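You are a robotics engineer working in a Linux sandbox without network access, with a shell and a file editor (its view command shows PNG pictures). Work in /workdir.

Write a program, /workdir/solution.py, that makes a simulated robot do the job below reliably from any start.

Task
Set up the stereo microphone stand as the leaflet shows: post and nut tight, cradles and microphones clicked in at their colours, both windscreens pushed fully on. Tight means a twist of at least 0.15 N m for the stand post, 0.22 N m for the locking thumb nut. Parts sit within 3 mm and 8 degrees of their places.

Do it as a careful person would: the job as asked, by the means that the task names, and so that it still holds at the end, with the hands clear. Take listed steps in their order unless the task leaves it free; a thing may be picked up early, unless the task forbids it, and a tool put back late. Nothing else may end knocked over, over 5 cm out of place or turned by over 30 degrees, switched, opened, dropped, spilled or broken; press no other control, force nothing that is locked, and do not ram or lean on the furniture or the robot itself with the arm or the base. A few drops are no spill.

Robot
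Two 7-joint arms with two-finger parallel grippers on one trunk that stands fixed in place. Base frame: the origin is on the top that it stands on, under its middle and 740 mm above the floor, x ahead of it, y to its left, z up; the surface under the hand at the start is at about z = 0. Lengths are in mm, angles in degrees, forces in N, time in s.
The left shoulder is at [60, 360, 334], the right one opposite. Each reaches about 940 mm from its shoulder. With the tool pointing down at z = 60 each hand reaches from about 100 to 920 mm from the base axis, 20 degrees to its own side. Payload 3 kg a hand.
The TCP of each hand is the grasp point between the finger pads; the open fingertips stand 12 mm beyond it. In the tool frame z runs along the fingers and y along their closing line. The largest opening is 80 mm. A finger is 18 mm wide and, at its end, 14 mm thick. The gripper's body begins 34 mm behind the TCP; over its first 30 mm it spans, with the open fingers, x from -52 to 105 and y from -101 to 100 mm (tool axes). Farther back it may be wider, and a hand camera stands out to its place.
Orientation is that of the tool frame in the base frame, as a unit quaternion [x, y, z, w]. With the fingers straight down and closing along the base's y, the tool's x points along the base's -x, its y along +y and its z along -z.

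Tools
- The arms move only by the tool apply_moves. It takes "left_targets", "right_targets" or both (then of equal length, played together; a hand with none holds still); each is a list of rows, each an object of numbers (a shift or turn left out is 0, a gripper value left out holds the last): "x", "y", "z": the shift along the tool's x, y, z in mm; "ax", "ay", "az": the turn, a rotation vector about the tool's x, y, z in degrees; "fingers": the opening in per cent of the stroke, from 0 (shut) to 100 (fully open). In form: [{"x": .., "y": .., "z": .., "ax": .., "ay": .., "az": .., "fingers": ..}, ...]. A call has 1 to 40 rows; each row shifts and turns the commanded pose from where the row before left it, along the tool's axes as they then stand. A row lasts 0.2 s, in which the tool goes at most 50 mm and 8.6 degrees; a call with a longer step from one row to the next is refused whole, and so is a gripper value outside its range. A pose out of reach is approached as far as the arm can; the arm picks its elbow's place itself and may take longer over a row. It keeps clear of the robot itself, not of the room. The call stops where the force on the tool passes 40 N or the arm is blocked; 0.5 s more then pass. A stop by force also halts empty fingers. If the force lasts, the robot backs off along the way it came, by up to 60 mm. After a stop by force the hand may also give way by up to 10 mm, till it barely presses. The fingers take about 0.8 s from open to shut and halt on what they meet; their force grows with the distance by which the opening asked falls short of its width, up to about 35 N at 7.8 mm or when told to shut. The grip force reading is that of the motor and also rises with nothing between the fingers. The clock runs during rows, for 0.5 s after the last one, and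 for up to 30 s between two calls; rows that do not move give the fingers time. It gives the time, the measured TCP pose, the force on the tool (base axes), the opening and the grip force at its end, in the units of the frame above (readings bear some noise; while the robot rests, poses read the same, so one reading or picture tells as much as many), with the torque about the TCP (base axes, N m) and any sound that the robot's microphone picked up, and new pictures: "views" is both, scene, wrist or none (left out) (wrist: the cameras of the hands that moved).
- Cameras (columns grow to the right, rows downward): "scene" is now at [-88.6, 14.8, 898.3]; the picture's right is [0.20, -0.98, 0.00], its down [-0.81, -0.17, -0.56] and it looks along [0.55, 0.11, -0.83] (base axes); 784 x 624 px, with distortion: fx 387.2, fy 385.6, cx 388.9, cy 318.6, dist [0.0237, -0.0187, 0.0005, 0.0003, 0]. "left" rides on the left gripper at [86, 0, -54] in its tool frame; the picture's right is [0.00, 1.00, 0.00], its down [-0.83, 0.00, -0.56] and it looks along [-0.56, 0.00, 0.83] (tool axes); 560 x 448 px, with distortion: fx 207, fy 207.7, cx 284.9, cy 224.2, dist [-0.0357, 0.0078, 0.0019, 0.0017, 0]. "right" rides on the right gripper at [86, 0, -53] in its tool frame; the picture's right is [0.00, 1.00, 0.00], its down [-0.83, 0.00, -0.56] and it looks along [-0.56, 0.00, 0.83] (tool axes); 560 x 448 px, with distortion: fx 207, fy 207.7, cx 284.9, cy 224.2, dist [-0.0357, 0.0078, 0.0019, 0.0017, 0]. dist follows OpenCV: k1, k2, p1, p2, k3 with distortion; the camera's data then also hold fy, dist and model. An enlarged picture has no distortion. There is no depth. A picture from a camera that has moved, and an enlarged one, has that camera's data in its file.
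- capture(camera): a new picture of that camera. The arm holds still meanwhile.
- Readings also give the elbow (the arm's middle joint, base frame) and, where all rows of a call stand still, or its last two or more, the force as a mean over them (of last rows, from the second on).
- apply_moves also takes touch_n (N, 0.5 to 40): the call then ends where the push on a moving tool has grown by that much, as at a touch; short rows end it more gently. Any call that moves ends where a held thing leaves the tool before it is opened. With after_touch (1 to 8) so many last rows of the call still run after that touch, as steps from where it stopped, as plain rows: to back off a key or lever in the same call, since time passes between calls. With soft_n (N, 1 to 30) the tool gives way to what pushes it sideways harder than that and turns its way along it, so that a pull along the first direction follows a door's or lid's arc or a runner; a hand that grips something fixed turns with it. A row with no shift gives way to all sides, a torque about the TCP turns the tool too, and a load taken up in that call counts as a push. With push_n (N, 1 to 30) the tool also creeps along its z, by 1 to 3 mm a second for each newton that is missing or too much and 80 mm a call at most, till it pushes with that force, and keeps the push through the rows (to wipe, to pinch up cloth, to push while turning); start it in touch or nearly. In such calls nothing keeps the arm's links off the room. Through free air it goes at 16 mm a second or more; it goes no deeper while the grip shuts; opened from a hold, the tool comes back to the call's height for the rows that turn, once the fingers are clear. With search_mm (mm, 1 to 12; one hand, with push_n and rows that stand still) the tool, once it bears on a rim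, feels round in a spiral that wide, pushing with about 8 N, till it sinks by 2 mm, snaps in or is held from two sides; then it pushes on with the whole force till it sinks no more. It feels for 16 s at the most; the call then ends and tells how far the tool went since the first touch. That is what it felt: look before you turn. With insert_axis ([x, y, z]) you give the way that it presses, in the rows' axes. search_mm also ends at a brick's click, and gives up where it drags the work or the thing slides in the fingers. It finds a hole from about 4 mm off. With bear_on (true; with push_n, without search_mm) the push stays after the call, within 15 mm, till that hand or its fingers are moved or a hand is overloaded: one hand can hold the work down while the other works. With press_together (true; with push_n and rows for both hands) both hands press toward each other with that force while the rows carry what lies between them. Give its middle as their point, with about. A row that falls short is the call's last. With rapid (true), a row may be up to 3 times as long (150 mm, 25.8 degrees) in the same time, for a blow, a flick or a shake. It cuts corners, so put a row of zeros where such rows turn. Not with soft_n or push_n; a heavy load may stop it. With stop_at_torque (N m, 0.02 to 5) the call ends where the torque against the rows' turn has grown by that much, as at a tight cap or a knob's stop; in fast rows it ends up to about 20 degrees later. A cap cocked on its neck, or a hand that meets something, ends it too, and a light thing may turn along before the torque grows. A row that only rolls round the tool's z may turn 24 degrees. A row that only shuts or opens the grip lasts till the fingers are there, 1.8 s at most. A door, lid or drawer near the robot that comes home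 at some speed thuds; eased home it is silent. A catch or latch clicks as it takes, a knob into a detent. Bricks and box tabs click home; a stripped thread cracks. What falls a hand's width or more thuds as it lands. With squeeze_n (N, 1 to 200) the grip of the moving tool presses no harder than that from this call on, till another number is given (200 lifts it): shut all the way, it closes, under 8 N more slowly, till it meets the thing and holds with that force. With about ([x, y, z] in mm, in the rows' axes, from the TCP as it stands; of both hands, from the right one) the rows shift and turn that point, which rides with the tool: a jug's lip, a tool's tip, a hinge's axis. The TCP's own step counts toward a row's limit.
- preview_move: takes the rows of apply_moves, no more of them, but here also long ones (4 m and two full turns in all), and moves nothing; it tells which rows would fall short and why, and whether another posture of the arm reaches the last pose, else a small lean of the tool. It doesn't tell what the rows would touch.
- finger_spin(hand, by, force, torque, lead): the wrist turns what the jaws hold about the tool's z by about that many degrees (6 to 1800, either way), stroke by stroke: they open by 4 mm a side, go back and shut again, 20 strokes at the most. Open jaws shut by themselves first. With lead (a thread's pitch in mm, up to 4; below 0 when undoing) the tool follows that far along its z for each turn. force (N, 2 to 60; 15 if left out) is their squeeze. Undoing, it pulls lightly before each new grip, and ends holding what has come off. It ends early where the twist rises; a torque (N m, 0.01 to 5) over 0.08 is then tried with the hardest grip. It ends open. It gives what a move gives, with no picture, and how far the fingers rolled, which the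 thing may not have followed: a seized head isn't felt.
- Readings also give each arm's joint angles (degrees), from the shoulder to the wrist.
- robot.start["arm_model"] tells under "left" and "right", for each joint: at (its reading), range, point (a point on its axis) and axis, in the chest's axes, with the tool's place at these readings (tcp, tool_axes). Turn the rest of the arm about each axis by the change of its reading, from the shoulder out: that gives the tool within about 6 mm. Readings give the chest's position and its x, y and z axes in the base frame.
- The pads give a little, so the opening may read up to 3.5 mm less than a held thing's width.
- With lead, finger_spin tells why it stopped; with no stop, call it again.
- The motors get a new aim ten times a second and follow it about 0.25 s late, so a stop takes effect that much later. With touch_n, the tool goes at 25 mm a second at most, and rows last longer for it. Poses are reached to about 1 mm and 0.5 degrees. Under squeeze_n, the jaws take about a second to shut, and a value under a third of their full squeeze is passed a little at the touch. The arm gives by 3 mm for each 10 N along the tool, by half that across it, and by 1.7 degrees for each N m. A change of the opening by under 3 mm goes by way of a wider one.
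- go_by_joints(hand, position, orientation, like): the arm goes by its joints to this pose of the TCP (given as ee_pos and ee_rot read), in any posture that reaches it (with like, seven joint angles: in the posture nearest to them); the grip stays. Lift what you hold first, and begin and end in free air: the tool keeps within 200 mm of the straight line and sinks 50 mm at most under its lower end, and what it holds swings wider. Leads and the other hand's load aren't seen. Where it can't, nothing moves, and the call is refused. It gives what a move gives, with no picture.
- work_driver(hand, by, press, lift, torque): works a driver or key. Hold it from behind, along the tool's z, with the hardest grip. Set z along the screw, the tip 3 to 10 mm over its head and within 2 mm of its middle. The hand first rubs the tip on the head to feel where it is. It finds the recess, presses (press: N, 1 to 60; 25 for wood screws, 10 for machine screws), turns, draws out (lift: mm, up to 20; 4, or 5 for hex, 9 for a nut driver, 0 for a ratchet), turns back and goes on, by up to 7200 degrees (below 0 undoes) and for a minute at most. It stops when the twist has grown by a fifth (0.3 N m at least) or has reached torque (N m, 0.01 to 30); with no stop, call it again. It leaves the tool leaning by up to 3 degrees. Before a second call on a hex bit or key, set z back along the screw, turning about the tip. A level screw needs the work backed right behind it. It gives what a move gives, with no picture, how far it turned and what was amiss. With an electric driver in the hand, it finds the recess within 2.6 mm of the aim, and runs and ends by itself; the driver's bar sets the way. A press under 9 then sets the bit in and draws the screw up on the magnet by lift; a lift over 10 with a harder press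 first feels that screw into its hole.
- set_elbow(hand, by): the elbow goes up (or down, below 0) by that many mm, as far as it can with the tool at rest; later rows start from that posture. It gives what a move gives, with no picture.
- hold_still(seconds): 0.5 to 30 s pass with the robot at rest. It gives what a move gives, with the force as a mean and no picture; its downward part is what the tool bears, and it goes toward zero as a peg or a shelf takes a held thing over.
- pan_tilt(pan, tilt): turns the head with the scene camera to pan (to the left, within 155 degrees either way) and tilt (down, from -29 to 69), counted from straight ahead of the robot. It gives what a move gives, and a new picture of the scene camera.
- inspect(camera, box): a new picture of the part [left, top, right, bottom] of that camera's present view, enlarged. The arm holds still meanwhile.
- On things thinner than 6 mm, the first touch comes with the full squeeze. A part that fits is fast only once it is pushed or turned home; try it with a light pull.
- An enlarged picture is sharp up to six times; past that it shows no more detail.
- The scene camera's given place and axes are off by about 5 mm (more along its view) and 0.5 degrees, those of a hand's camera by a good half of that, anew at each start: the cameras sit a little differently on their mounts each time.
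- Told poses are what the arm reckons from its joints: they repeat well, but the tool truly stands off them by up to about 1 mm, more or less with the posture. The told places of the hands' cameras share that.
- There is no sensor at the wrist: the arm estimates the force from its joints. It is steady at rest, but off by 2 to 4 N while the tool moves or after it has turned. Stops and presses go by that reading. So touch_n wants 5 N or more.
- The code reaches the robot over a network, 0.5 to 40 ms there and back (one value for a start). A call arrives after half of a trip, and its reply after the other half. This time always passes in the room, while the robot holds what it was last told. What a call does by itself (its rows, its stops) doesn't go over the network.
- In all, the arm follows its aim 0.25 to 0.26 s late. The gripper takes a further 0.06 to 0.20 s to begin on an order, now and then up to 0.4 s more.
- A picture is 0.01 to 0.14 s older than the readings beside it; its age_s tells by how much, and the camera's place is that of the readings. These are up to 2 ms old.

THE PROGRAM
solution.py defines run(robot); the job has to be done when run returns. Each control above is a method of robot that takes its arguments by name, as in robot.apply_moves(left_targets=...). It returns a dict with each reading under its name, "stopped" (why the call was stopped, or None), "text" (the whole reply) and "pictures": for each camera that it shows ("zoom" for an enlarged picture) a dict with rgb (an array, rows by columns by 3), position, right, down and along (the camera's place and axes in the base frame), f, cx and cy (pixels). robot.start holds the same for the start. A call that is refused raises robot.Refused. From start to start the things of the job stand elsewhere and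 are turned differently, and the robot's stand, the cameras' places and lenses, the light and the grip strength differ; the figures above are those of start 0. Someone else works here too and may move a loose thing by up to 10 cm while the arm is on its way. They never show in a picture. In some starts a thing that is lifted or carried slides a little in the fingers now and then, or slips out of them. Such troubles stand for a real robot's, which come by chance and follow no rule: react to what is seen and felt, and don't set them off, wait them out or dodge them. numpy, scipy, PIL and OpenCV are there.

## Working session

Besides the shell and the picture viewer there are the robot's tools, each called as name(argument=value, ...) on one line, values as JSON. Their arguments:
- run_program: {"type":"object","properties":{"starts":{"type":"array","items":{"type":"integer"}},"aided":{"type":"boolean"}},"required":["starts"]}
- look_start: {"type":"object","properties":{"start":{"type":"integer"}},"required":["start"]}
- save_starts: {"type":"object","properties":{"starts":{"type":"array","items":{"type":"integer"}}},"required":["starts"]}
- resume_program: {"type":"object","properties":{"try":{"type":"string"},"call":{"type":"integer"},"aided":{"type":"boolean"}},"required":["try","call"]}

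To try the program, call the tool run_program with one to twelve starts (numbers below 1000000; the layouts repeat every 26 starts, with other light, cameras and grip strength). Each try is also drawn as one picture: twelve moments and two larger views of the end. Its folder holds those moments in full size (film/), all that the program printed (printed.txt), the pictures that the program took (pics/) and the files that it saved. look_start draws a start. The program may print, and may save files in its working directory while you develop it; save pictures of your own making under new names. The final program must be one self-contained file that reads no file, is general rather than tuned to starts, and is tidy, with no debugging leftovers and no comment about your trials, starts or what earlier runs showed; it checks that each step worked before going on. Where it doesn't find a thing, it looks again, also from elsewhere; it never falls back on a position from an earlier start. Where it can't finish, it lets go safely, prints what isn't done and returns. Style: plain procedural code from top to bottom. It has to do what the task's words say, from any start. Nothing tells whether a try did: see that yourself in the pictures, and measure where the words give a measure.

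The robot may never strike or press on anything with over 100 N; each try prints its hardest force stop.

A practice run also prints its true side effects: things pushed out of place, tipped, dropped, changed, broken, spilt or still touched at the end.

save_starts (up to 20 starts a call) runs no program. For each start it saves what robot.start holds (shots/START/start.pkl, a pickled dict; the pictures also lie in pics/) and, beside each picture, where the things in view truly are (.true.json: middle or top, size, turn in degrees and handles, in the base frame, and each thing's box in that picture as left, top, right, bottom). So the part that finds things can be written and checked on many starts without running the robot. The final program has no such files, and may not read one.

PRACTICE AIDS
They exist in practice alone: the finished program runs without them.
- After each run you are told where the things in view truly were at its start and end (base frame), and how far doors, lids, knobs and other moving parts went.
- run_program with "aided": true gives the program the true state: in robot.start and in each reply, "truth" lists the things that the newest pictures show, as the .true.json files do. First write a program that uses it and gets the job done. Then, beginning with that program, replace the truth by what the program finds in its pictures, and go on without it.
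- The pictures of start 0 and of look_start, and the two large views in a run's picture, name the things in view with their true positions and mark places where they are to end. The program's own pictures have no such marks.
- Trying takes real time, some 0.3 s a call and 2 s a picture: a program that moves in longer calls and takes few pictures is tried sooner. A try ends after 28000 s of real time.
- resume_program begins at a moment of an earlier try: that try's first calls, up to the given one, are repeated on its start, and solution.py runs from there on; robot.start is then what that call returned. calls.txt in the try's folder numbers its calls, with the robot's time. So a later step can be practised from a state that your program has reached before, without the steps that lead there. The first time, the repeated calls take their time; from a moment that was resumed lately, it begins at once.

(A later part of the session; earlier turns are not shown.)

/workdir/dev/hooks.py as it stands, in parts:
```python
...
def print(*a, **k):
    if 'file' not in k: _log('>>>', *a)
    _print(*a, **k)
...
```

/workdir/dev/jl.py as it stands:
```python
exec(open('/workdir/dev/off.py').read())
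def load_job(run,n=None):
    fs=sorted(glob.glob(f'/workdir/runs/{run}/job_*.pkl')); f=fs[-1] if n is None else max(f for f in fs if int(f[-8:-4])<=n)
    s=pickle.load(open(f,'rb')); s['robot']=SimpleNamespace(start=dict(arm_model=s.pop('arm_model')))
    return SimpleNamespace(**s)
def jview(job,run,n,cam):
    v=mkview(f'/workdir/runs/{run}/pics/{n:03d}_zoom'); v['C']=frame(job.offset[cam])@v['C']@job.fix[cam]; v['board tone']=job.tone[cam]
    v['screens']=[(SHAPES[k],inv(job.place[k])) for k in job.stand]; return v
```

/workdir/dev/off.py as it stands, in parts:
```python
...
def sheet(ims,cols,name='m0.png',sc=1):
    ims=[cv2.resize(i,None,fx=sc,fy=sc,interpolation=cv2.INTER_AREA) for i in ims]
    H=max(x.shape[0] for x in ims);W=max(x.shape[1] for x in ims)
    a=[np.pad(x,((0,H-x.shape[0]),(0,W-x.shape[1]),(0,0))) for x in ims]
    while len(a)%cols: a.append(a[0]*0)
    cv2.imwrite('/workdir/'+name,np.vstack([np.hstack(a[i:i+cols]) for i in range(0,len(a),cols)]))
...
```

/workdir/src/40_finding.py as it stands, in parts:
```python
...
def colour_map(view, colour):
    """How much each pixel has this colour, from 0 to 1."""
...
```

View /workdir/m0.png

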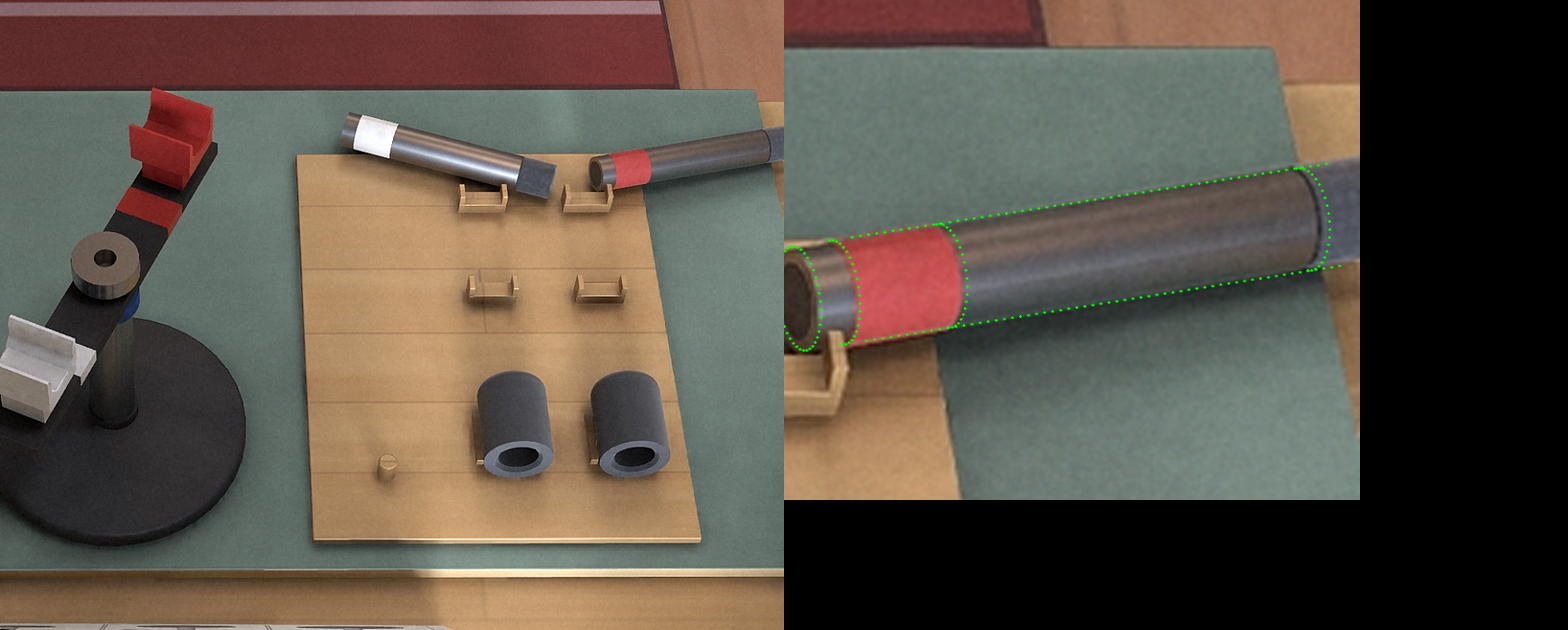

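```bash
cd /workdir; for s in 53 54 55 56 57 58 59 60; do grep "bench" runs/028_start$s/log.txt | tail -1 | cut -c1-125;  grep "ready" runs/028_start$s/log.txt | cut -c1-200 | sed 's/array//g'; done; echo;  sed -n '/===== red microphone/,$p' runs/028_start58/log.txt | grep "near red\|plan red" | cut -c1-150 | head -12; sed -n '/===== red microphone/,$p' runs/028_start60/log.txt | cut -c1-150 | head -7;  sed -n '/===== red microphone/,$p' runs/028_start59/log.txt | cut -c1-150 | head -14
```

```text
[37 83s] bench [562. 180.   9.] z[0. 0. 1.] xb0.0 caddy [572.4 520.5   9. ] z[-0. -0.  1.] xb170.7 {'scene': array([ 99.71, 1
[37 83s] ready {'scene': ([0., 0., 0.]), 'right': ([ 0.03,  0.01, -0.06]), 'left': ([-0.03, -0.01,  0.03])} [ 0.    0.    0.   -0.19 -0.19 -0.  ]
[34 80s] bench [501.3  70.1   9. ] z[0. 0. 1.] xb0.7 caddy [ 483.8 -146.8    9. ] z[ 0.   -0.01  1.  ] xb1.1 {'scene': array(
[34 80s] ready {'scene': ([0., 0., 0.]), 'right': ([ 0.11,  0.26, -0.33]), 'left': ([-0.11, -0.26, -0.19])} [ 0.    0.    0.   -0.38  0.12 -0.03]
[34 82s] bench [508.   66.9   9. ] z[0. 0. 1.] xb-0.7 caddy [ 486.4 -202.4    8.9] z[-0.01 -0.01  1.  ] xb0.3 {'scene': array
[34 82s] ready {'scene': ([0., 0., 0.]), 'right': ([-0.22,  0.18, -0.38]), 'left': ([ 0.22, -0.18,  0.73])} [ 0.    0.    0.    0.59 -0.2   0.02]
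[35 83s] bench [502.2  54.7   9. ] z[0. 0. 1.] xb-0.3 caddy [ 483.6 -168.3    9.1] z[-0.    0.01  1.  ] xb-0.0 {'scene': arra
[35 83s] ready {'scene': ([0., 0., 0.]), 'right': ([-0.25, -0.3 , -0.06]), 'left': ([0.25, 0.3 , 0.8 ])} [ 0.    0.    0.    0.16 -0.2   0.01]
[35 82s] bench [502. -28.   9.] z[0. 0. 1.] xb0.0 caddy [ 482.  -247.8    8.9] z[-0.   -0.01  1.  ] xb0.4 {'scene': array([12
[35 82s] ready {'scene': ([0., 0., 0.]), 'right': ([ 0.08,  0.  , -0.19]), 'left': ([-0.08, -0.  , -0.43])} [ 0.    0.    0.   -0.34  0.29 -0.01]
[36 83s] bench [501.3  66.1   9. ] z[0. 0. 1.] xb-0.7 caddy [ 481.4 -244.2    9. ] z[0. 0. 1.] xb-0.3 {'scene': array([103.53
[36 83s] ready {'scene': ([0., 0., 0.]), 'right': ([-0.11,  0.65, -0.57]), 'left': ([ 0.11, -0.65,  0.83])} [ 0.    0.    0.   -0.51 -0.25  0.02]
[34 80s] bench [511.  207.1   9. ] z[0. 0. 1.] xb-0.9 caddy [ 492.1 -113.1    9. ] z[-0.  0.  1.] xb179.8 {'scene': array([13
[34 80s] ready {'scene': ([0., 0., 0.]), 'right': ([-0.31,  0.07, -0.41]), 'left': ([ 0.31, -0.07,  0.4 ])} [0.   0.   0.   0.65 0.3  0.04]
[36 81s] bench [502.4 177.3   9. ] z[0. 0. 1.] xb-0.5 caddy [ 480.7 -139.     9. ] z[-0.01  0.    1.  ] xb-0.4 {'scene': arra
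[36 81s] ready {'scene': ([0., 0., 0.]), 'right': ([ 0.12, -0.1 ,  0.06]), 'left': ([-0.12,  0.1 ,  0.87])} [ 0.    0.    0.   -0.25  0.29 -0.03]

[296 595s]   near red microphone 0.90 [ 563.8 -371.9   15.8] z[1.   0.04 0.01] xb-177.5 moved [-4.2  3.   5.9]
[296 595s]   plan red microphone right 11.0 [ 592.7 -371.4   21.8] z[ 0.    0.26 -0.97] xb2.5 (40, 20) 1.2s
[298 602s]   plan red microphone right 8.6 [ 592.5 -371.2   21.8] z[-0.01  0.26 -0.97] xb2.6 (40, 20) 0.9s
[362 678s]   near red microphone 0.91 [ 563.7 -372.2   16.1] z[1.   0.04 0.01] xb-177.4 moved [ 1.8 -1.  -2.2]
[362 678s]   plan red microphone right 11.1 [ 534.8 -374.3   21. ] z[-0.    0.26 -0.97] xb2.5 (34, 20) 1.1s
[364 685s]   plan red microphone right 8.8 [ 534.1 -373.7   21. ] z[-0.    0.26 -0.97] xb2.3 (34, 20) 0.9s
[378 704s]   near red microphone 0.90 [ 563.7 -371.9   16.1] z[1.   0.05 0.01] xb-177.3 moved [ 1.7 -0.6 -2.1]
[378 704s]   plan red microphone right 11.5 [ 603.7 -370.9   21.8] z[-0.    0.26 -0.97] xb2.6 (40, 20) 1.2s
[380 712s]   plan red microphone right 9.2 [ 603.3 -370.8   21.8] z[-0.    0.26 -0.97] xb2.6 (40, 20) 1.1s
[394 731s]   near red microphone 0.92 [ 563.7 -371.8   16.2] z[1.   0.05 0.01] xb-177.0 moved [ 1.8 -0.6 -2.2]
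[394 731s]   plan red microphone right 12.0 [ 523.8 -374.4   21. ] z[-0.    0.26 -0.97] xb2.6 (34, 20) 1.2s
[396 738s]   plan red microphone right 9.7 [ 523.1 -374.1   21. ] z[-0.01  0.26 -0.97] xb2.5 (34, 20) 0.9s
[266 569s] ===== red microphone real 1513
[272 575s]   TRUE crad[402,108,166]/-31/0
[275 578s]   near red microphone 0.67 [ 569.7 -249.4   16.4] z[-0.76  0.65 -0.04] xb139.2 moved [-5.4  4.7  6.3]
[275 578s]   plan red microphone right 6.5 [ 605.2 -279.9   21.4] z[ 0.03 -0.03 -1.  ] xb139.3 (40, 20) 1.5s
[277 582s]   plan red microphone right 5.9 [ 588.8 -268.5   25.6] z[ 0.17  0.2  -0.97] xb139.6 (40, 20) 0.9s
[284 592s]   ! apply_moves ['stops so far: 1, the hardest at 42 N', 'stopped in row 2 (right hand): the force on the tool passed its limit at 42 N (th
[285 593s]   ! apply_moves ['stops so far: 1, the hardest at 42 N']
[285 572s] ===== red microphone real 1645
[291 577s]   TRUE crad[446,95,166]/157/0
[294 580s]   near red microphone 0.94 [ 569.4 -239.5   21.8] z[ 0.64 -0.77 -0.06] xb-50.7 moved [ 2.7  1.8 -2.3]
[294 580s]   plan red microphone right 5.1 [ 588.  -261.9   23. ] z[-0.04  0.05 -1.  ] xb-50.4 (40, 20) 0.5s
[296 585s]   plan red microphone right 5.1 [ 550.7 -217.6   28.1] z[-0.04  0.05 -1.  ] xb-50.2 (40, 20) 0.4s
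[301 593s]   ! apply_moves ['stops so far: 1, the hardest at 40 N', 'stopped in row 2 (right hand): the force on the tool passed its limit at 40 N (th
[302 594s]   ! apply_moves ['stops so far: 1, the hardest at 40 N']
[302 594s] >>> Setback: the right arm stopped: stopped in row 2 (right hand): the force on the tool passed its limit at 40 N (the readings are from af
[303 595s]   ! apply_moves ['stops so far: 1, the hardest at 40 N']
[304 600s]   ! apply_moves ['stops so far: 1, the hardest at 40 N']
[305 601s]   ! go_by_joints ['stops so far: 1, the hardest at 40 N']
[306 602s]   ! apply_moves ['stops so far: 1, the hardest at 40 N']
[306 602s] ===== white microphone real 1711
[310 602s]   TRUE 
```

```bash
cd /workdir; cat > /tmp/a.py <<'EOF'
exec(open('dev/jl.py').read())
ims=[]
for s in (53,58,59,60):
    job=load_job(f'028_start{s}',100); v=dict(job.lens['scene']); v['board tone']=job.tone['scene']
    im=v['rgb'][:,:,::-1].copy(); m=im.copy(); m[colour_map(v,'green')>.5]=(0,255,0); m[colour_map(v,'wood')>.5]=(0,128,255)
    ims+=[im[150:400,50:700],m[150:400,50:700]]
sheet(ims,2)
EOF
python3 /tmp/a.py
```

```text
(no output)
```

View /workdir/m0.png

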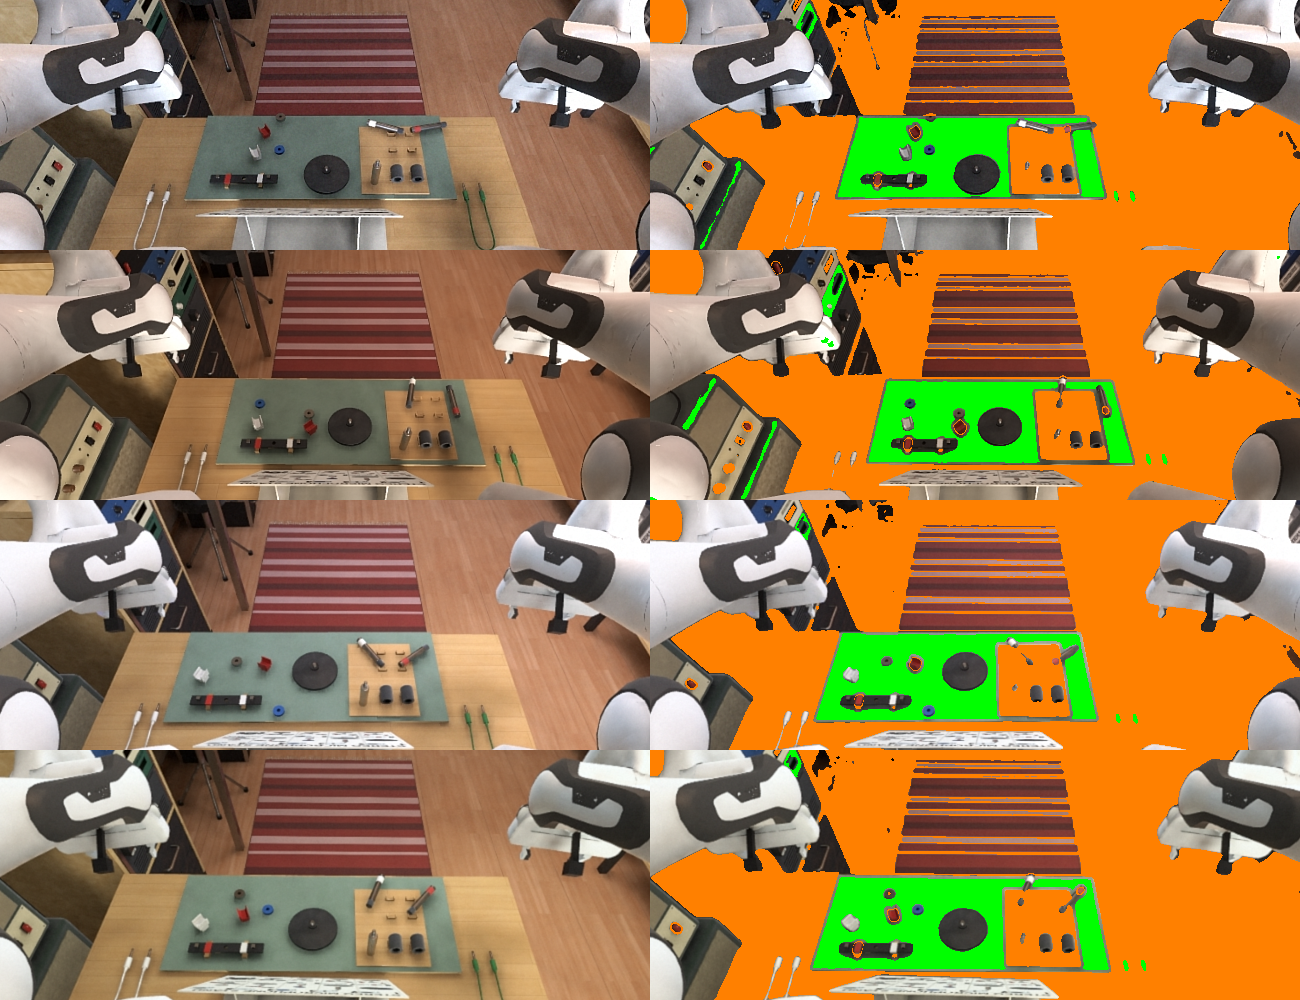

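```bash
cd /workdir; sed -n '/white microphone is on/,$p' runs/028_start56/log.txt | grep "CONFIRM\|lean\|heard\|>>>\|TRUE\|feed\|move_stand" | cut -c1-150 | head -52
```

```text
[468 807s] >>> The white microphone is on.
[473 810s]   TRUE crad[435,102,166]/-29/0 micr[434,100,180]/-29/11
[498 845s]   feed 15 0.5 -> 1.3 [553.3   4.5 182. ] z[ 0.    0.01 -1.  ] xb-119.4 [-2.9, -0.2, 2.3]
[504 850s]   CONFIRM red microphone [ 0.04 -0.38 -0.43]
[521 872s]   lean 6 [ 0.69 -0.48 -0.94] [-4.3, -2.0, 7.3]
[538 895s]   lean 11 [ 0.69 -0.88 -1.44] [-5.3, -0.1, 14.2]
[565 940s]   ! apply_moves ['heard: pop']
[584 966s]   ! apply_moves ['heard: snap']
[584 966s]   feed 13 -2.5 -> -0.7 [566.   28.6 170. ] z[-0.  0. -1.] xb-29.1 [-0.7, 1.4, 3.6]
[590 971s]   CONFIRM red cradle [ 0.23 -0.34  0.18]
[607 994s]   feed 15 0.5 -> 0.7 [548.9  -1.9 181.2] z[-0.01 -0.01 -1.  ] xb60.1 [0.3, -1.0, -0.2]
[613 999s]   CONFIRM red microphone [ 0.04 -0.09  0.87]
[627 1019s]   lean 6 [ 0.81 -0.7  -0.89] [-1.5, -2.1, 8.4]
[644 1041s]   lean 11 [ 0.81 -0.7  -1.29] [-2.6, -1.5, 12.8]
[670 1084s]   ! apply_moves ['heard: pop']
[686 1108s]   ! apply_moves ['heard: snap']
[686 1108s]   feed 13 -2.5 -> -0.4 [565.7  27.4 170.5] z[-0.02  0.01 -1.  ] xb-30.0 [1.9, -1.8, 3.3]
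[692 1113s]   CONFIRM red cradle [-0.53 -0.07 -0.88]
[708 1135s]   feed 15 0.5 -> 1.4 [548.   -2.6 180.1] z[-0.01 -0.02 -1.  ] xb60.2 [0.6, 2.4, 2.6]
[714 1141s]   CONFIRM red microphone [0.11 0.56 0.86]
[726 1158s]   lean 6 [ 0.96 -0.47 -0.53] [0.5, 0.5, 6.4]
[743 1180s]   lean 11 [ 1.06 -0.87 -0.73] [0.1, 0.3, 12.2]
[766 1220s]   ! apply_moves ['heard: pop']
[781 1243s]   ! apply_moves ['heard: snap']
[781 1243s]   feed 13 -2.5 -> -0.9 [565.7  26.9 170.5] z[-0. -0. -1.] xb-29.7 [-2.5, -1.3, 3.1]
[787 1249s]   CONFIRM red cradle [-0.54  0.12 -1.28]
[788 1254s] >>> Setback: the red microphone does not click in.
[798 1266s]   ! apply_moves ['the left forearm leant on something, up to 14 N']
[799 1268s]   ! apply_moves ['the left forearm leant on something, up to 23 N']
[799 1268s]   feed 25 -4 -> 3.1 [591.1 218.4  22.5] z[ 0.  0. -1.] xb150.0 [-1.5, 0.4, -0.6]
[800 1269s]   ! apply_moves ['the left forearm leant on something, up to 29 N']
[801 1270s]   ! apply_moves ['the left forearm leant on something, up to 23 N']
[807 1274s]   TRUE nut[501,64,154]/-81/0 crad[566,27,166]/150/0 micr[566,236,19]/-120/169
[816 1286s]   ! apply_moves ['heard: pop']
[835 1306s]   feed 15 0.5 -> 1.8 [550.1   1.  181.8] z[-0.01 -0.01 -1.  ] xb59.8 [3.6, -0.8, 1.0]
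[841 1312s]   CONFIRM red microphone [0.08 0.57 1.45]
[856 1331s]   lean 6 [ 0.55 -0.55 -1.01] [1.2, -0.1, 4.8]
[876 1356s]   lean 11 [ 1.55 -1.15 -1.11] [1.4, 1.5, 10.6]
[902 1401s]   ! apply_moves ['heard: pop']
[917 1423s]   ! apply_moves ['heard: snap']
[917 1423s]   feed 13 -2.5 -> -0.3 [565.8  26.1 170. ] z[ 0. -0. -1.] xb-30.2 [-1.1, -0.9, 6.8]
[923 1429s]   CONFIRM red cradle [ 0.41  0.21 -0.23]
[938 1450s]   feed 15 0.5 -> 0.9 [548.   -3.4 181.4] z[-0.01 -0.02 -1.  ] xb59.9 [-0.5, -0.2, -0.3]
[944 1455s]   CONFIRM red microphone [-0.02  0.52  0.33]
[957 1474s]   lean 6 [ 0.83 -0.41 -1.07] [-0.2, 0.3, 6.4]
[974 1496s] >>> Setback: the fingers met nothing to press on.
[982 1504s]   TRUE ring[501,64,134]/-93/0 micr[565,24,179]/150/169
[987 1510s]   CONFIRM red microphone [-0.6  -0.65  0.18]
[999 1526s]   lean 6 [-0.03 -0.36 -0.13] [-0.9, -0.5, 7.4]
[1015 1547s]   lean 11 [ 0.67 -0.86 -0.53] [-1.0, -0.4, 12.5]
[1039 1589s]   ! apply_moves ['heard: pop']
[1057 1614s]   ! apply_moves ['heard: snap']
```

```bash
cd /workdir; for s in 53 54 55 56 57 58 59 60; do echo "-- $s"; grep TRUE runs/028_start$s/log.txt | grep -o "^\[[0-9]*\|micr[^ ]*\|crad\[[0-9,-]*,16[67]\][^ ]*" | tr '\n' ' ' | sed -E 's/(\[[0-9]+ )+(\[[0-9]+ )/\2/g' | cut -c1-700; echo; done;  sed -n '/white cradle is on/,$p' runs/028_start59/log.txt | grep "CONFIRM\|  lean\|heard\|>>>" | sed "s/'stops so far[^']*'//" | cut -c1-100 | head -40
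```

```text
-- 53
[9 micr[665,-151,24]/-19/11 micr[664,-295,22]/9/57 [249 crad[551,8,166]/-25/0 [284 crad[415,71,166]/155/0 [398 micr[414,70,179]/-25/11 [472 micr[550,6,180]/-25/57 [600 

-- 54
[8 micr[540,-154,31]/90/7 micr[536,-294,19]/78/0 [254 crad[504,24,166]/-36/0 [294 crad[382,111,166]/144/0 [349 micr[503,23,180]/-35/1 [497 crad[382,111,166]/-36/0 micr[381,110,180]/-36/11 [760 crad[506,24,166]/-35/0 micr[505,23,180]/-35/1 [810 crad[384,111,166]/-36/0 micr[383,110,180]/-37/11 [868 micr[504,21,180]/-37/1 [880 

-- 55
[8 micr[547,-207,31]/90/7 micr[619,-335,19]/161/11 [273 crad[508,-20,166]/-27/0 [315 crad[374,45,166]/-26/0 [351 micr[608,66,19]/180/11 [403 micr[373,43,180]/-26/11 [459 micr[508,-22,180]/-27/11 [620 crad[510,-19,166]/-26/0 [688 crad[374,43,166]/-25/0 micr[373,41,180]/-24/11 [899 crad[510,-21,166]/-26/0 

-- 56
[8 micr[530,-163,24]/39/4 micr[565,-340,19]/-27/169 [242 crad[567,29,166]/151/0 [281 crad[436,101,166]/151/0 [314 micr[524,235,19]/-30/169 [473 crad[435,102,166]/-29/0 micr[434,100,180]/-29/11 [807 crad[566,27,166]/150/0 micr[566,236,19]/-120/169 [982 micr[565,24,179]/150/169 [1287 micr[435,98,179]/-31/11 crad[565,25,166]/149/0 micr[563,235,19]/-120/169 [1539 crad[437,101,166]/-31/0 [1665 

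-- 57
[8 micr[540,-254,31]/90/7 micr[547,-358,23]/-4/4 [66 micr[549,-359,23]/-4/12 [245 crad[524,-25,166]/-24/0 [281 crad[386,34,166]/-24/0 [330 micr[523,-27,180]/-24/11 [377 micr[385,33,180]/-25/9 [472 micr[385,31,180]/-23/9 [587 

-- 58
[9 micr[599,-236,24]/-103/10 micr[566,-372,19]/93/1 [255 crad[535,-62,166]/-27/0 [293 crad[400,2,166]/-25/0 [359 micr[399,0,180]/-25/11 [425 

-- 59
[8 micr[583,-105,24]/-56/11 micr[570,-241,23]/37/37 [252 crad[583,34,166]/156/0 [291 crad[446,95,166]/157/0 [405 micr[577,-111,24]/-58/11 micr[583,36,180]/-25/33 [426 micr[579,-110,24]/-57/11 [588 crad[446,96,166]/-25/0 micr[445,95,180]/-25/12 [922 micr[573,267,19]/90/34 [1002 micr[582,32,179]/-24/34 

-- 60
[9 micr[599,-113,24]/-111/11 micr[565,-247,24]/-131/11 [234 crad[529,29,166]/-32/0 [272 crad[402,108,166]/-31/0 [340 micr[401,107,180]/-31/11 [391 micr[528,27,180]/-32/11 [744 crad[531,29,166]/-32/0 micr[530,27,180]/-32/11 [760 crad[404,109,166]/-32/0 

[285 572s] >>> The white cradle is on.
[302 594s] >>> Setback: the right arm stopped: stopped in row 2 (right hand): the force on the tool 
[321 616s] >>> Setback: the right arm stopped: stopped in row 2 (right hand): the force on the tool 
[365 664s]   CONFIRM red microphone [-0.05  0.06 -0.86]
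[380 685s]   lean 6 [ 0.38  0.59 -1.11] [-0.3, 0.5, 8.7]
[393 702s]   ! apply_moves ['heard: snap', ]
[397 708s] >>> Setback: the fingers met nothing to press on.
[418 734s] >>> Setback: the right arm stopped: stopped in row 2 (right hand): the force on the tool 
[431 745s] >>> Setback: the red microphone sits 4.3 mm off its place.
[471 792s]   CONFIRM white microphone [-0.32  0.56  0.56]
[481 806s]   lean 6 [ 0.47  0.63 -0.07] [-1.4, -1.1, 6.8]
[500 830s]   lean 11 [ 1.17  0.53 -0.17] [-0.9, -1.6, 12.7]
[523 868s]   ! apply_moves ['heard: pop', ]
[541 888s]   ! apply_moves ['heard: snap', ]
[548 895s]   CONFIRM white cradle [-0.3   0.09 -0.09]
[568 920s]   CONFIRM white microphone [-0.3   0.05  0.15]
[577 932s]   ! apply_moves ['heard: snap', ]
[581 938s]   lean 6 [0.42 0.62 0.71] [-1.4, 0.1, 8.3]
[583 940s] >>> The white microphone is on.
[598 959s]   ! apply_moves ['heard: pop', ]
[618 977s]   CONFIRM red microphone [ 0.01  0.26 -0.14]
[633 997s]   lean 6 [ 1.   -0.65 -0.84] [-0.5, -0.8, 9.2]
[652 1022s]   lean 11 [ 1.4  -0.45 -1.14] [-1.2, 0.9, 13.2]
[679 1066s]   ! apply_moves ['heard: pop', ]
[698 1093s]   ! apply_moves ['heard: snap', ]
[703 1097s]   CONFIRM red cradle [-0.26 -0.04 -0.77]
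[722 1122s]   CONFIRM red microphone [ 0.02 -0.2   0.52]
[735 1140s]   lean 6 [ 0.99 -0.7  -0.69] [0.4, 1.2, 4.3]
[755 1165s]   lean 11 [ 0.39 -0.5  -0.99] [-2.3, 1.5, 11.4]
[781 1209s]   ! apply_moves ['heard: pop', ]
[796 1231s]   ! apply_moves ['heard: snap', ]
[802 1237s]   CONFIRM red cradle [ 0.15  0.3  -0.33]
[822 1263s]   CONFIRM red microphone [ 0.03 -0.46  0.98]
[837 1282s]   lean 6 [ 0.41 -0.33 -0.52] [0.5, -1.9, 6.9]
[854 1304s]   lean 11 [ 1.01 -0.63 -0.72] [-0.9, -0.2, 13.1]
[880 1348s]   ! apply_moves ['heard: pop', ]
[895 1370s]   ! apply_moves ['heard: snap', ]
[901 1376s]   CONFIRM red cradle [ 0.42  0.05 -0.07]
[902 1381s] >>> Setback: the red microphone does not click in.
[957 1443s]   CONFIRM red microphone [ 0.02 -0.14 -1.06]
```

```bash
cd /workdir; awk '$1>=505 && $1<=538' runs/028_start56/trace.txt | sed 's/apply_//; s/ w .*//' | cut -c1-100; grep -h "leant" runs/028_start*/log.txt | cut -c1-120 | head -20;  awk '$1>=798 && $1<=799' runs/028_start56/trace.txt
```

```text
505 852.7  l [565.1  27.  221.7] yaw 60.4 lean 0.1 F [-4.3 -1.4  1.1]
506 854.0  l [565.3  26.4 204.9] yaw 60.5 lean 0.1 F [-4.2 -0.7  1.8]
507 854.9  l [565.3  26.4 204.9] yaw 60.5 lean 0.1 F [-4.3 -0.7  1.7]
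508 855.9  l [565.3  26.4 204.9] yaw 60.5 lean 0.1 F [-4.  -0.7  1.7]
509 856.8  l [566.   27.3 205.2] yaw 60.5 lean 0.1 F [-3.7 -1.4  1. ]
510 857.7  l [566.1  26.5 205.4] yaw 60.5 lean 0.4 F [-3.7 -1.2  0.9]
511 859.0  l [566.   26.6 204.4] yaw 60.5 lean 0.5 F [-3.7 -1.1  1.2]
512 860.6  l [566.   26.6 202.2] yaw 60.5 lean 0.5 F [-4.1 -1.4  1.4]
513 861.9  l [566.   26.6 202.2] yaw 60.5 lean 0.5 F [-4.2 -1.5  1.3]
514 863.2  l [566.   26.7 201.2] yaw 60.5 lean 0.5 F [-4.3 -1.7  1.5]
515 864.6  l [566.   26.7 201.2] yaw 60.5 lean 0.5 F [-4.2 -1.5  1.4]
516 865.9  l [566.1  26.6 200.7] yaw 60.5 lean 0.3 F [-3.8 -1.6  2.9]
517 867.2  l [566.2  26.6 200.7] yaw 60.5 lean 0.3 F [-3.7 -1.4  3.8]
518 868.5  l [566.3  26.5 200.7] yaw 60.5 lean 0.3 F [-3.8 -1.4  3.9]
519 869.9  l [566.5  26.3 200.6] yaw 60.5 lean 0.3 F [-3.9 -1.2  5.6]
520 871.2  l [566.2  26.2 200.6] yaw 60.5 lean 0.3 F [-3.3 -0.6  7. ]
521 872.5  l [566.3  26.3 200.6] yaw 60.4 lean 0.3 F [-4.3 -2.   7.3]
522 873.9  l [565.7  27.1 206. ] yaw 60.5 lean 0.4 F [-3.3 -1.5  1.9]
523 874.8  l [565.8  27.  205.2] yaw 60.5 lean 0.5 F [-3.3 -0.9  2.2]
524 876.1  l [565.6  27.2 204.1] yaw 60.5 lean 0.1 F [-3.3 -1.   2.8]
525 877.6  l [565.8  26.9 202.7] yaw 60.5 lean 0.1 F [-3.7 -1.1  2.5]
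526 879.0  l [565.8  26.9 201.7] yaw 60.5 lean 0.1 F [-3.7 -1.2  2.6]
527 880.3  l [565.8  26.9 201.1] yaw 60.5 lean 0.1 F [-4.  -1.4  2.8]
528 881.6  l [565.8  26.9 201.1] yaw 60.5 lean 0.1 F [-4.  -1.4  2.7]
529 883.0  l [565.8  26.8 201. ] yaw 60.5 lean 0.1 F [-4.1 -1.7  4.9]
530 884.3  l [565.8  26.8 200.9] yaw 60.5 lean 0.1 F [-4.1 -1.7  5. ]
531 885.6  l [566.   26.7 200.8] yaw 60.5 lean 0.1 F [-4.5 -1.2  7.2]
532 886.9  l [566.   26.7 200.8] yaw 60.5 lean 0.3 F [-4.4 -1.2  7.1]
533 888.3  l [566.4  26.7 200.6] yaw 60.5 lean 0.3 F [-5.2 -0.7  9. ]
534 889.6  l [566.2  26.5 200.5] yaw 60.5 lean 0.3 F [-4.5 -0.3 10.7]
535 890.9  l [566.1  26.4 200.5] yaw 60.5 lean 0.3 F [-4.7 -0.5 10.6]
536 892.2  l [566.5  26.  200.2] yaw 60.5 lean 0.3 F [-6.7  0.4 13. ]
537 893.6  l [566.3  26.2 200.2] yaw 60.4 lean 0.3 F [-5.3 -1.2 12.7]
538 894.9  l [566.3  25.9 200.1] yaw 60.5 lean 0.5 F [-5.3 -0.1 14.2]
[798 1266s]   ! apply_moves ['the left forearm leant on something, up to 14 N']
[799 1268s]   ! apply_moves ['the left forearm leant on something, up to 23 N']
[800 1269s]   ! apply_moves ['the left forearm leant on something, up to 29 N']
[801 1270s]   ! apply_moves ['the left forearm leant on something, up to 23 N']
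798 1266.5 apply_ l [591.9 219.1  25.2] yaw -30.3 lean 0.4 F [-1.5  0.4 -0.4] w 19.1 26.7 j [  7.  33.   7. 125. -11.  23.  -8.] e [297. 321. 555.]
799 1267.6 apply_ l [593.  219.   24.8] yaw -30.3 lean 0.6 F [-1.5  0.4 -0.6] w 19.1 26.1 j [  7.  33.   7. 125. -11.  22.  -8.] e [298. 321. 554.]
```

```bash
cd /workdir; for s in 54 55 57 60; do echo -- $s;  grep "eased\|CONFIRM.*wind\|wind.*sits" runs/028_start$s/log.txt | cut -c1-82 | sed 's/>>> Setback://'; done | awk '{printf "%s%s", $0, (NR%2? "  |  ":"\n")}' | tr -s ' '; cat > dev/ftrace.py <<'EOF'
import sys,re,numpy as np
run,a,b,h=sys.argv[1],int(sys.argv[2]),int(sys.argv[3]),sys.argv[4]
R=None;o=[]
for l in open(f'/workdir/runs/{run}/trace.txt'):
    w=l.split()
    if a<=int(w[0])<=b and w[3]==h:
        p,F=[np.array(x.split(),float) for x in re.findall(r'\[(.*?)\]',l)[:2]]; y=np.radians(float(l.split('yaw')[1].split()[0]))
        if R is None: R=np.array([[np.cos(y),np.sin(y),0],[-np.sin(y),np.cos(y),0],[0,0,1]]); p0,F0=p,F
        o.append(w[0]+':'+','.join(f'{v:.1f}' for v in R@(p-p0))+' F'+','.join(f'{v:.1f}' for v in R@(F-F0)))
print(' | '.join(o))
EOF
```

```text
-- 54 | [562 964s] eased 12.8 [ 0.51 -0.36 -0.19] [-3.0, 4.6, 0.9]
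[578 986s] eased 4.6 [ 0.38 -0.26 0.82] [-4.1, 0.1, 2.9] | [588 1001s] the first windscreen sits 6.1 mm off its place.
[659 1094s] eased 14.0 [ 0.49 -0.35 0.15] [-2.5, 2.7, 0.9] | [677 1118s] eased 7.0 [-0.45 0.32 0.06] [-5.8, -1.1, 3.5]
[687 1133s] the second windscreen sits 8.3 mm off its place. | [745 1208s] eased -2.1 [ 0.28 -0.2 -0.08] [-2.2, -1.0, 2.5]
[755 1222s] CONFIRM first windscreen [0.18 0.22 0.63] | [793 1273s] eased 5.4 [-0.37 0.27 0. ] [-3.0, 0.8, 1.7]
[803 1288s] the second windscreen sits 6.5 mm off its place. | [853 1354s] eased -1.1 [-0.11 0.08 -0.16] [-4.3, 0.3, 2.3]
[863 1368s] CONFIRM second windscreen [-0.82 -0.09 -0.11] | -- 55
[522 895s] eased 13.2 [-0.26 0.13 -0.22] [0.8, -3.4, 0.3] | [539 918s] eased 8.4 [ 0.31 -0.15 0.64] [-2.3, -4.0, 0.9]
[549 932s] the first windscreen sits 9.2 mm off its place. | [603 1011s] eased 2.3 [ 0.33 -0.16 0.64] [-1.3, -4.4, 2.5]
[613 1025s] the first windscreen sits 4.5 mm off its place. | [673 1108s] eased -0.5 [ 0.19 -0.09 0.53] [-1.7, -2.3, 1.0]
[683 1122s] CONFIRM first windscreen [-0.33 -0.08 0.4 ] | [793 1307s] eased 27.9 [-0.04 0.02 -0.24] [-5.3, -3.9, 0.8]
[823 1346s] eased 13.2 [-0.19 0.09 -0.95] [-1.1, 0.0, -0.5] | [835 1363s] eased 11.5 [ 0.31 -0.14 0.13] [-3.7, -1.7, 1.2]
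[845 1378s] the second windscreen sits 12.6 mm off its place. | [882 1430s] eased 8.8 [ 0.04 -0.02 0.21] [-2.8, -5.2, -0.4]
[892 1444s] the second windscreen sits 9.8 mm off its place. | [934 1501s] eased 5.6 [ 0.14 -0.06 0.19] [-5.0, -3.2, 1.8]
[944 1516s] the second windscreen sits 6.6 mm off its place. | -- 57
[433 785s] eased 13.3 [ 0.55 -0.25 0.54] [0.1, 2.0, 1.2] | [457 818s] eased -1.3 [ 0.34 -0.15 0.59] [-3.4, 0.8, 3.1]
[467 833s] CONFIRM first windscreen [-0.31 -0.19 0.45] | [531 918s] eased 13.2 [-0.46 0.2 -0.29] [-0.6, -0.4, 0.6]
[556 952s] eased -0.7 [-0.36 0.16 0.44] [-3.1, -5.8, 4.0] | [566 967s] CONFIRM second windscreen [-0.77 0.29 -0.29]
-- 60 | [449 790s] eased 13.2 [ 0.26 -0.16 0.65] [0.2, 0.9, -0.1]
[463 809s] eased 8.3 [ 0.05 -0.03 0.16] [0.2, -2.7, 1.1] | [473 823s] the first windscreen sits 8.3 mm off its place.
[543 914s] eased 12.8 [ 0.18 -0.11 0.04] [3.1, 1.0, 1.0] | [559 936s] eased 8.9 [ 0.11 -0.07 -0.1 ] [1.0, -2.2, 0.5]
[569 950s] the second windscreen sits 10.5 mm off its place. | [611 1008s] eased 2.6 [ 0.24 -0.16 0.59] [2.8, -2.8, 1.4]
[621 1022s] the first windscreen sits 4.2 mm off its place. | [671 1088s] eased -0.5 [ 0.16 -0.1 0.06] [1.2, -2.4, 1.5]
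[681 1103s] CONFIRM second windscreen [-0.67 -0.09 -0.38] | [729 1165s] eased -1.4 [ 0.33 -0.21 0.02] [2.3, -2.3, 1.7]
[739 1179s] CONFIRM first windscreen [-0.29 -0.08 -0.14] | 
```

```bash
cd /workdir; ls; wc -l src/*.py; cat mk.sh; cat dev/opt.json; cat ed.py
```

```text
bak
dev
ed.py
m0.png
m1.png
mk.sh
mont.py
pics
runs
shots
solution.py
src
start0
tab.py
   27 src/00_head.py
   77 src/10_geometry.py
  120 src/20_shapes.py
  191 src/25_parts.py
  120 src/30_fitting.py
  132 src/40_finding.py
  117 src/50_arms.py
   46 src/55_cameras.py
  136 src/60_planning.py
  199 src/65_survey.py
  256 src/70_handling.py
  314 src/80_steps.py
 1735 total
#!/bin/bash
cd /workdir
if [ "$1" = final ]; then cat src/*.py > solution.py; else cat src/*.py dev/hooks.py $1 > solution.py; fi
python3 -c "import solution" && wc -l solution.py
{"dump":1,"resume":"/workdir/runs/023_start0/job_0281.pkl"}
import glob
def sub(old,new):
    hits=[f for f in glob.glob('/workdir/src/*.py')+['/workdir/dev/hooks.py'] if old in open(f).read()]
    assert len(hits)==1 and open(hits[0]).read().count(old)==1,(hits,old[:80])
    s=open(hits[0]).read(); open(hits[0],'w').write(s.replace(old,new))
def fn(name,new):
    import re
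    for f in glob.glob('/workdir/src/*.py'):
        s=open(f).read(); m=re.search(r'^def '+name+r'\(.*?(?=\n\n\n|\n*\Z)',s,re.S|re.M)
        if m:
            open(f,'w').write(s[:m.start()]+new.strip('\n')+s[m.end():] if new else s[:m.start()]+s[m.end()+3:]); return
    raise Exception(name)
```

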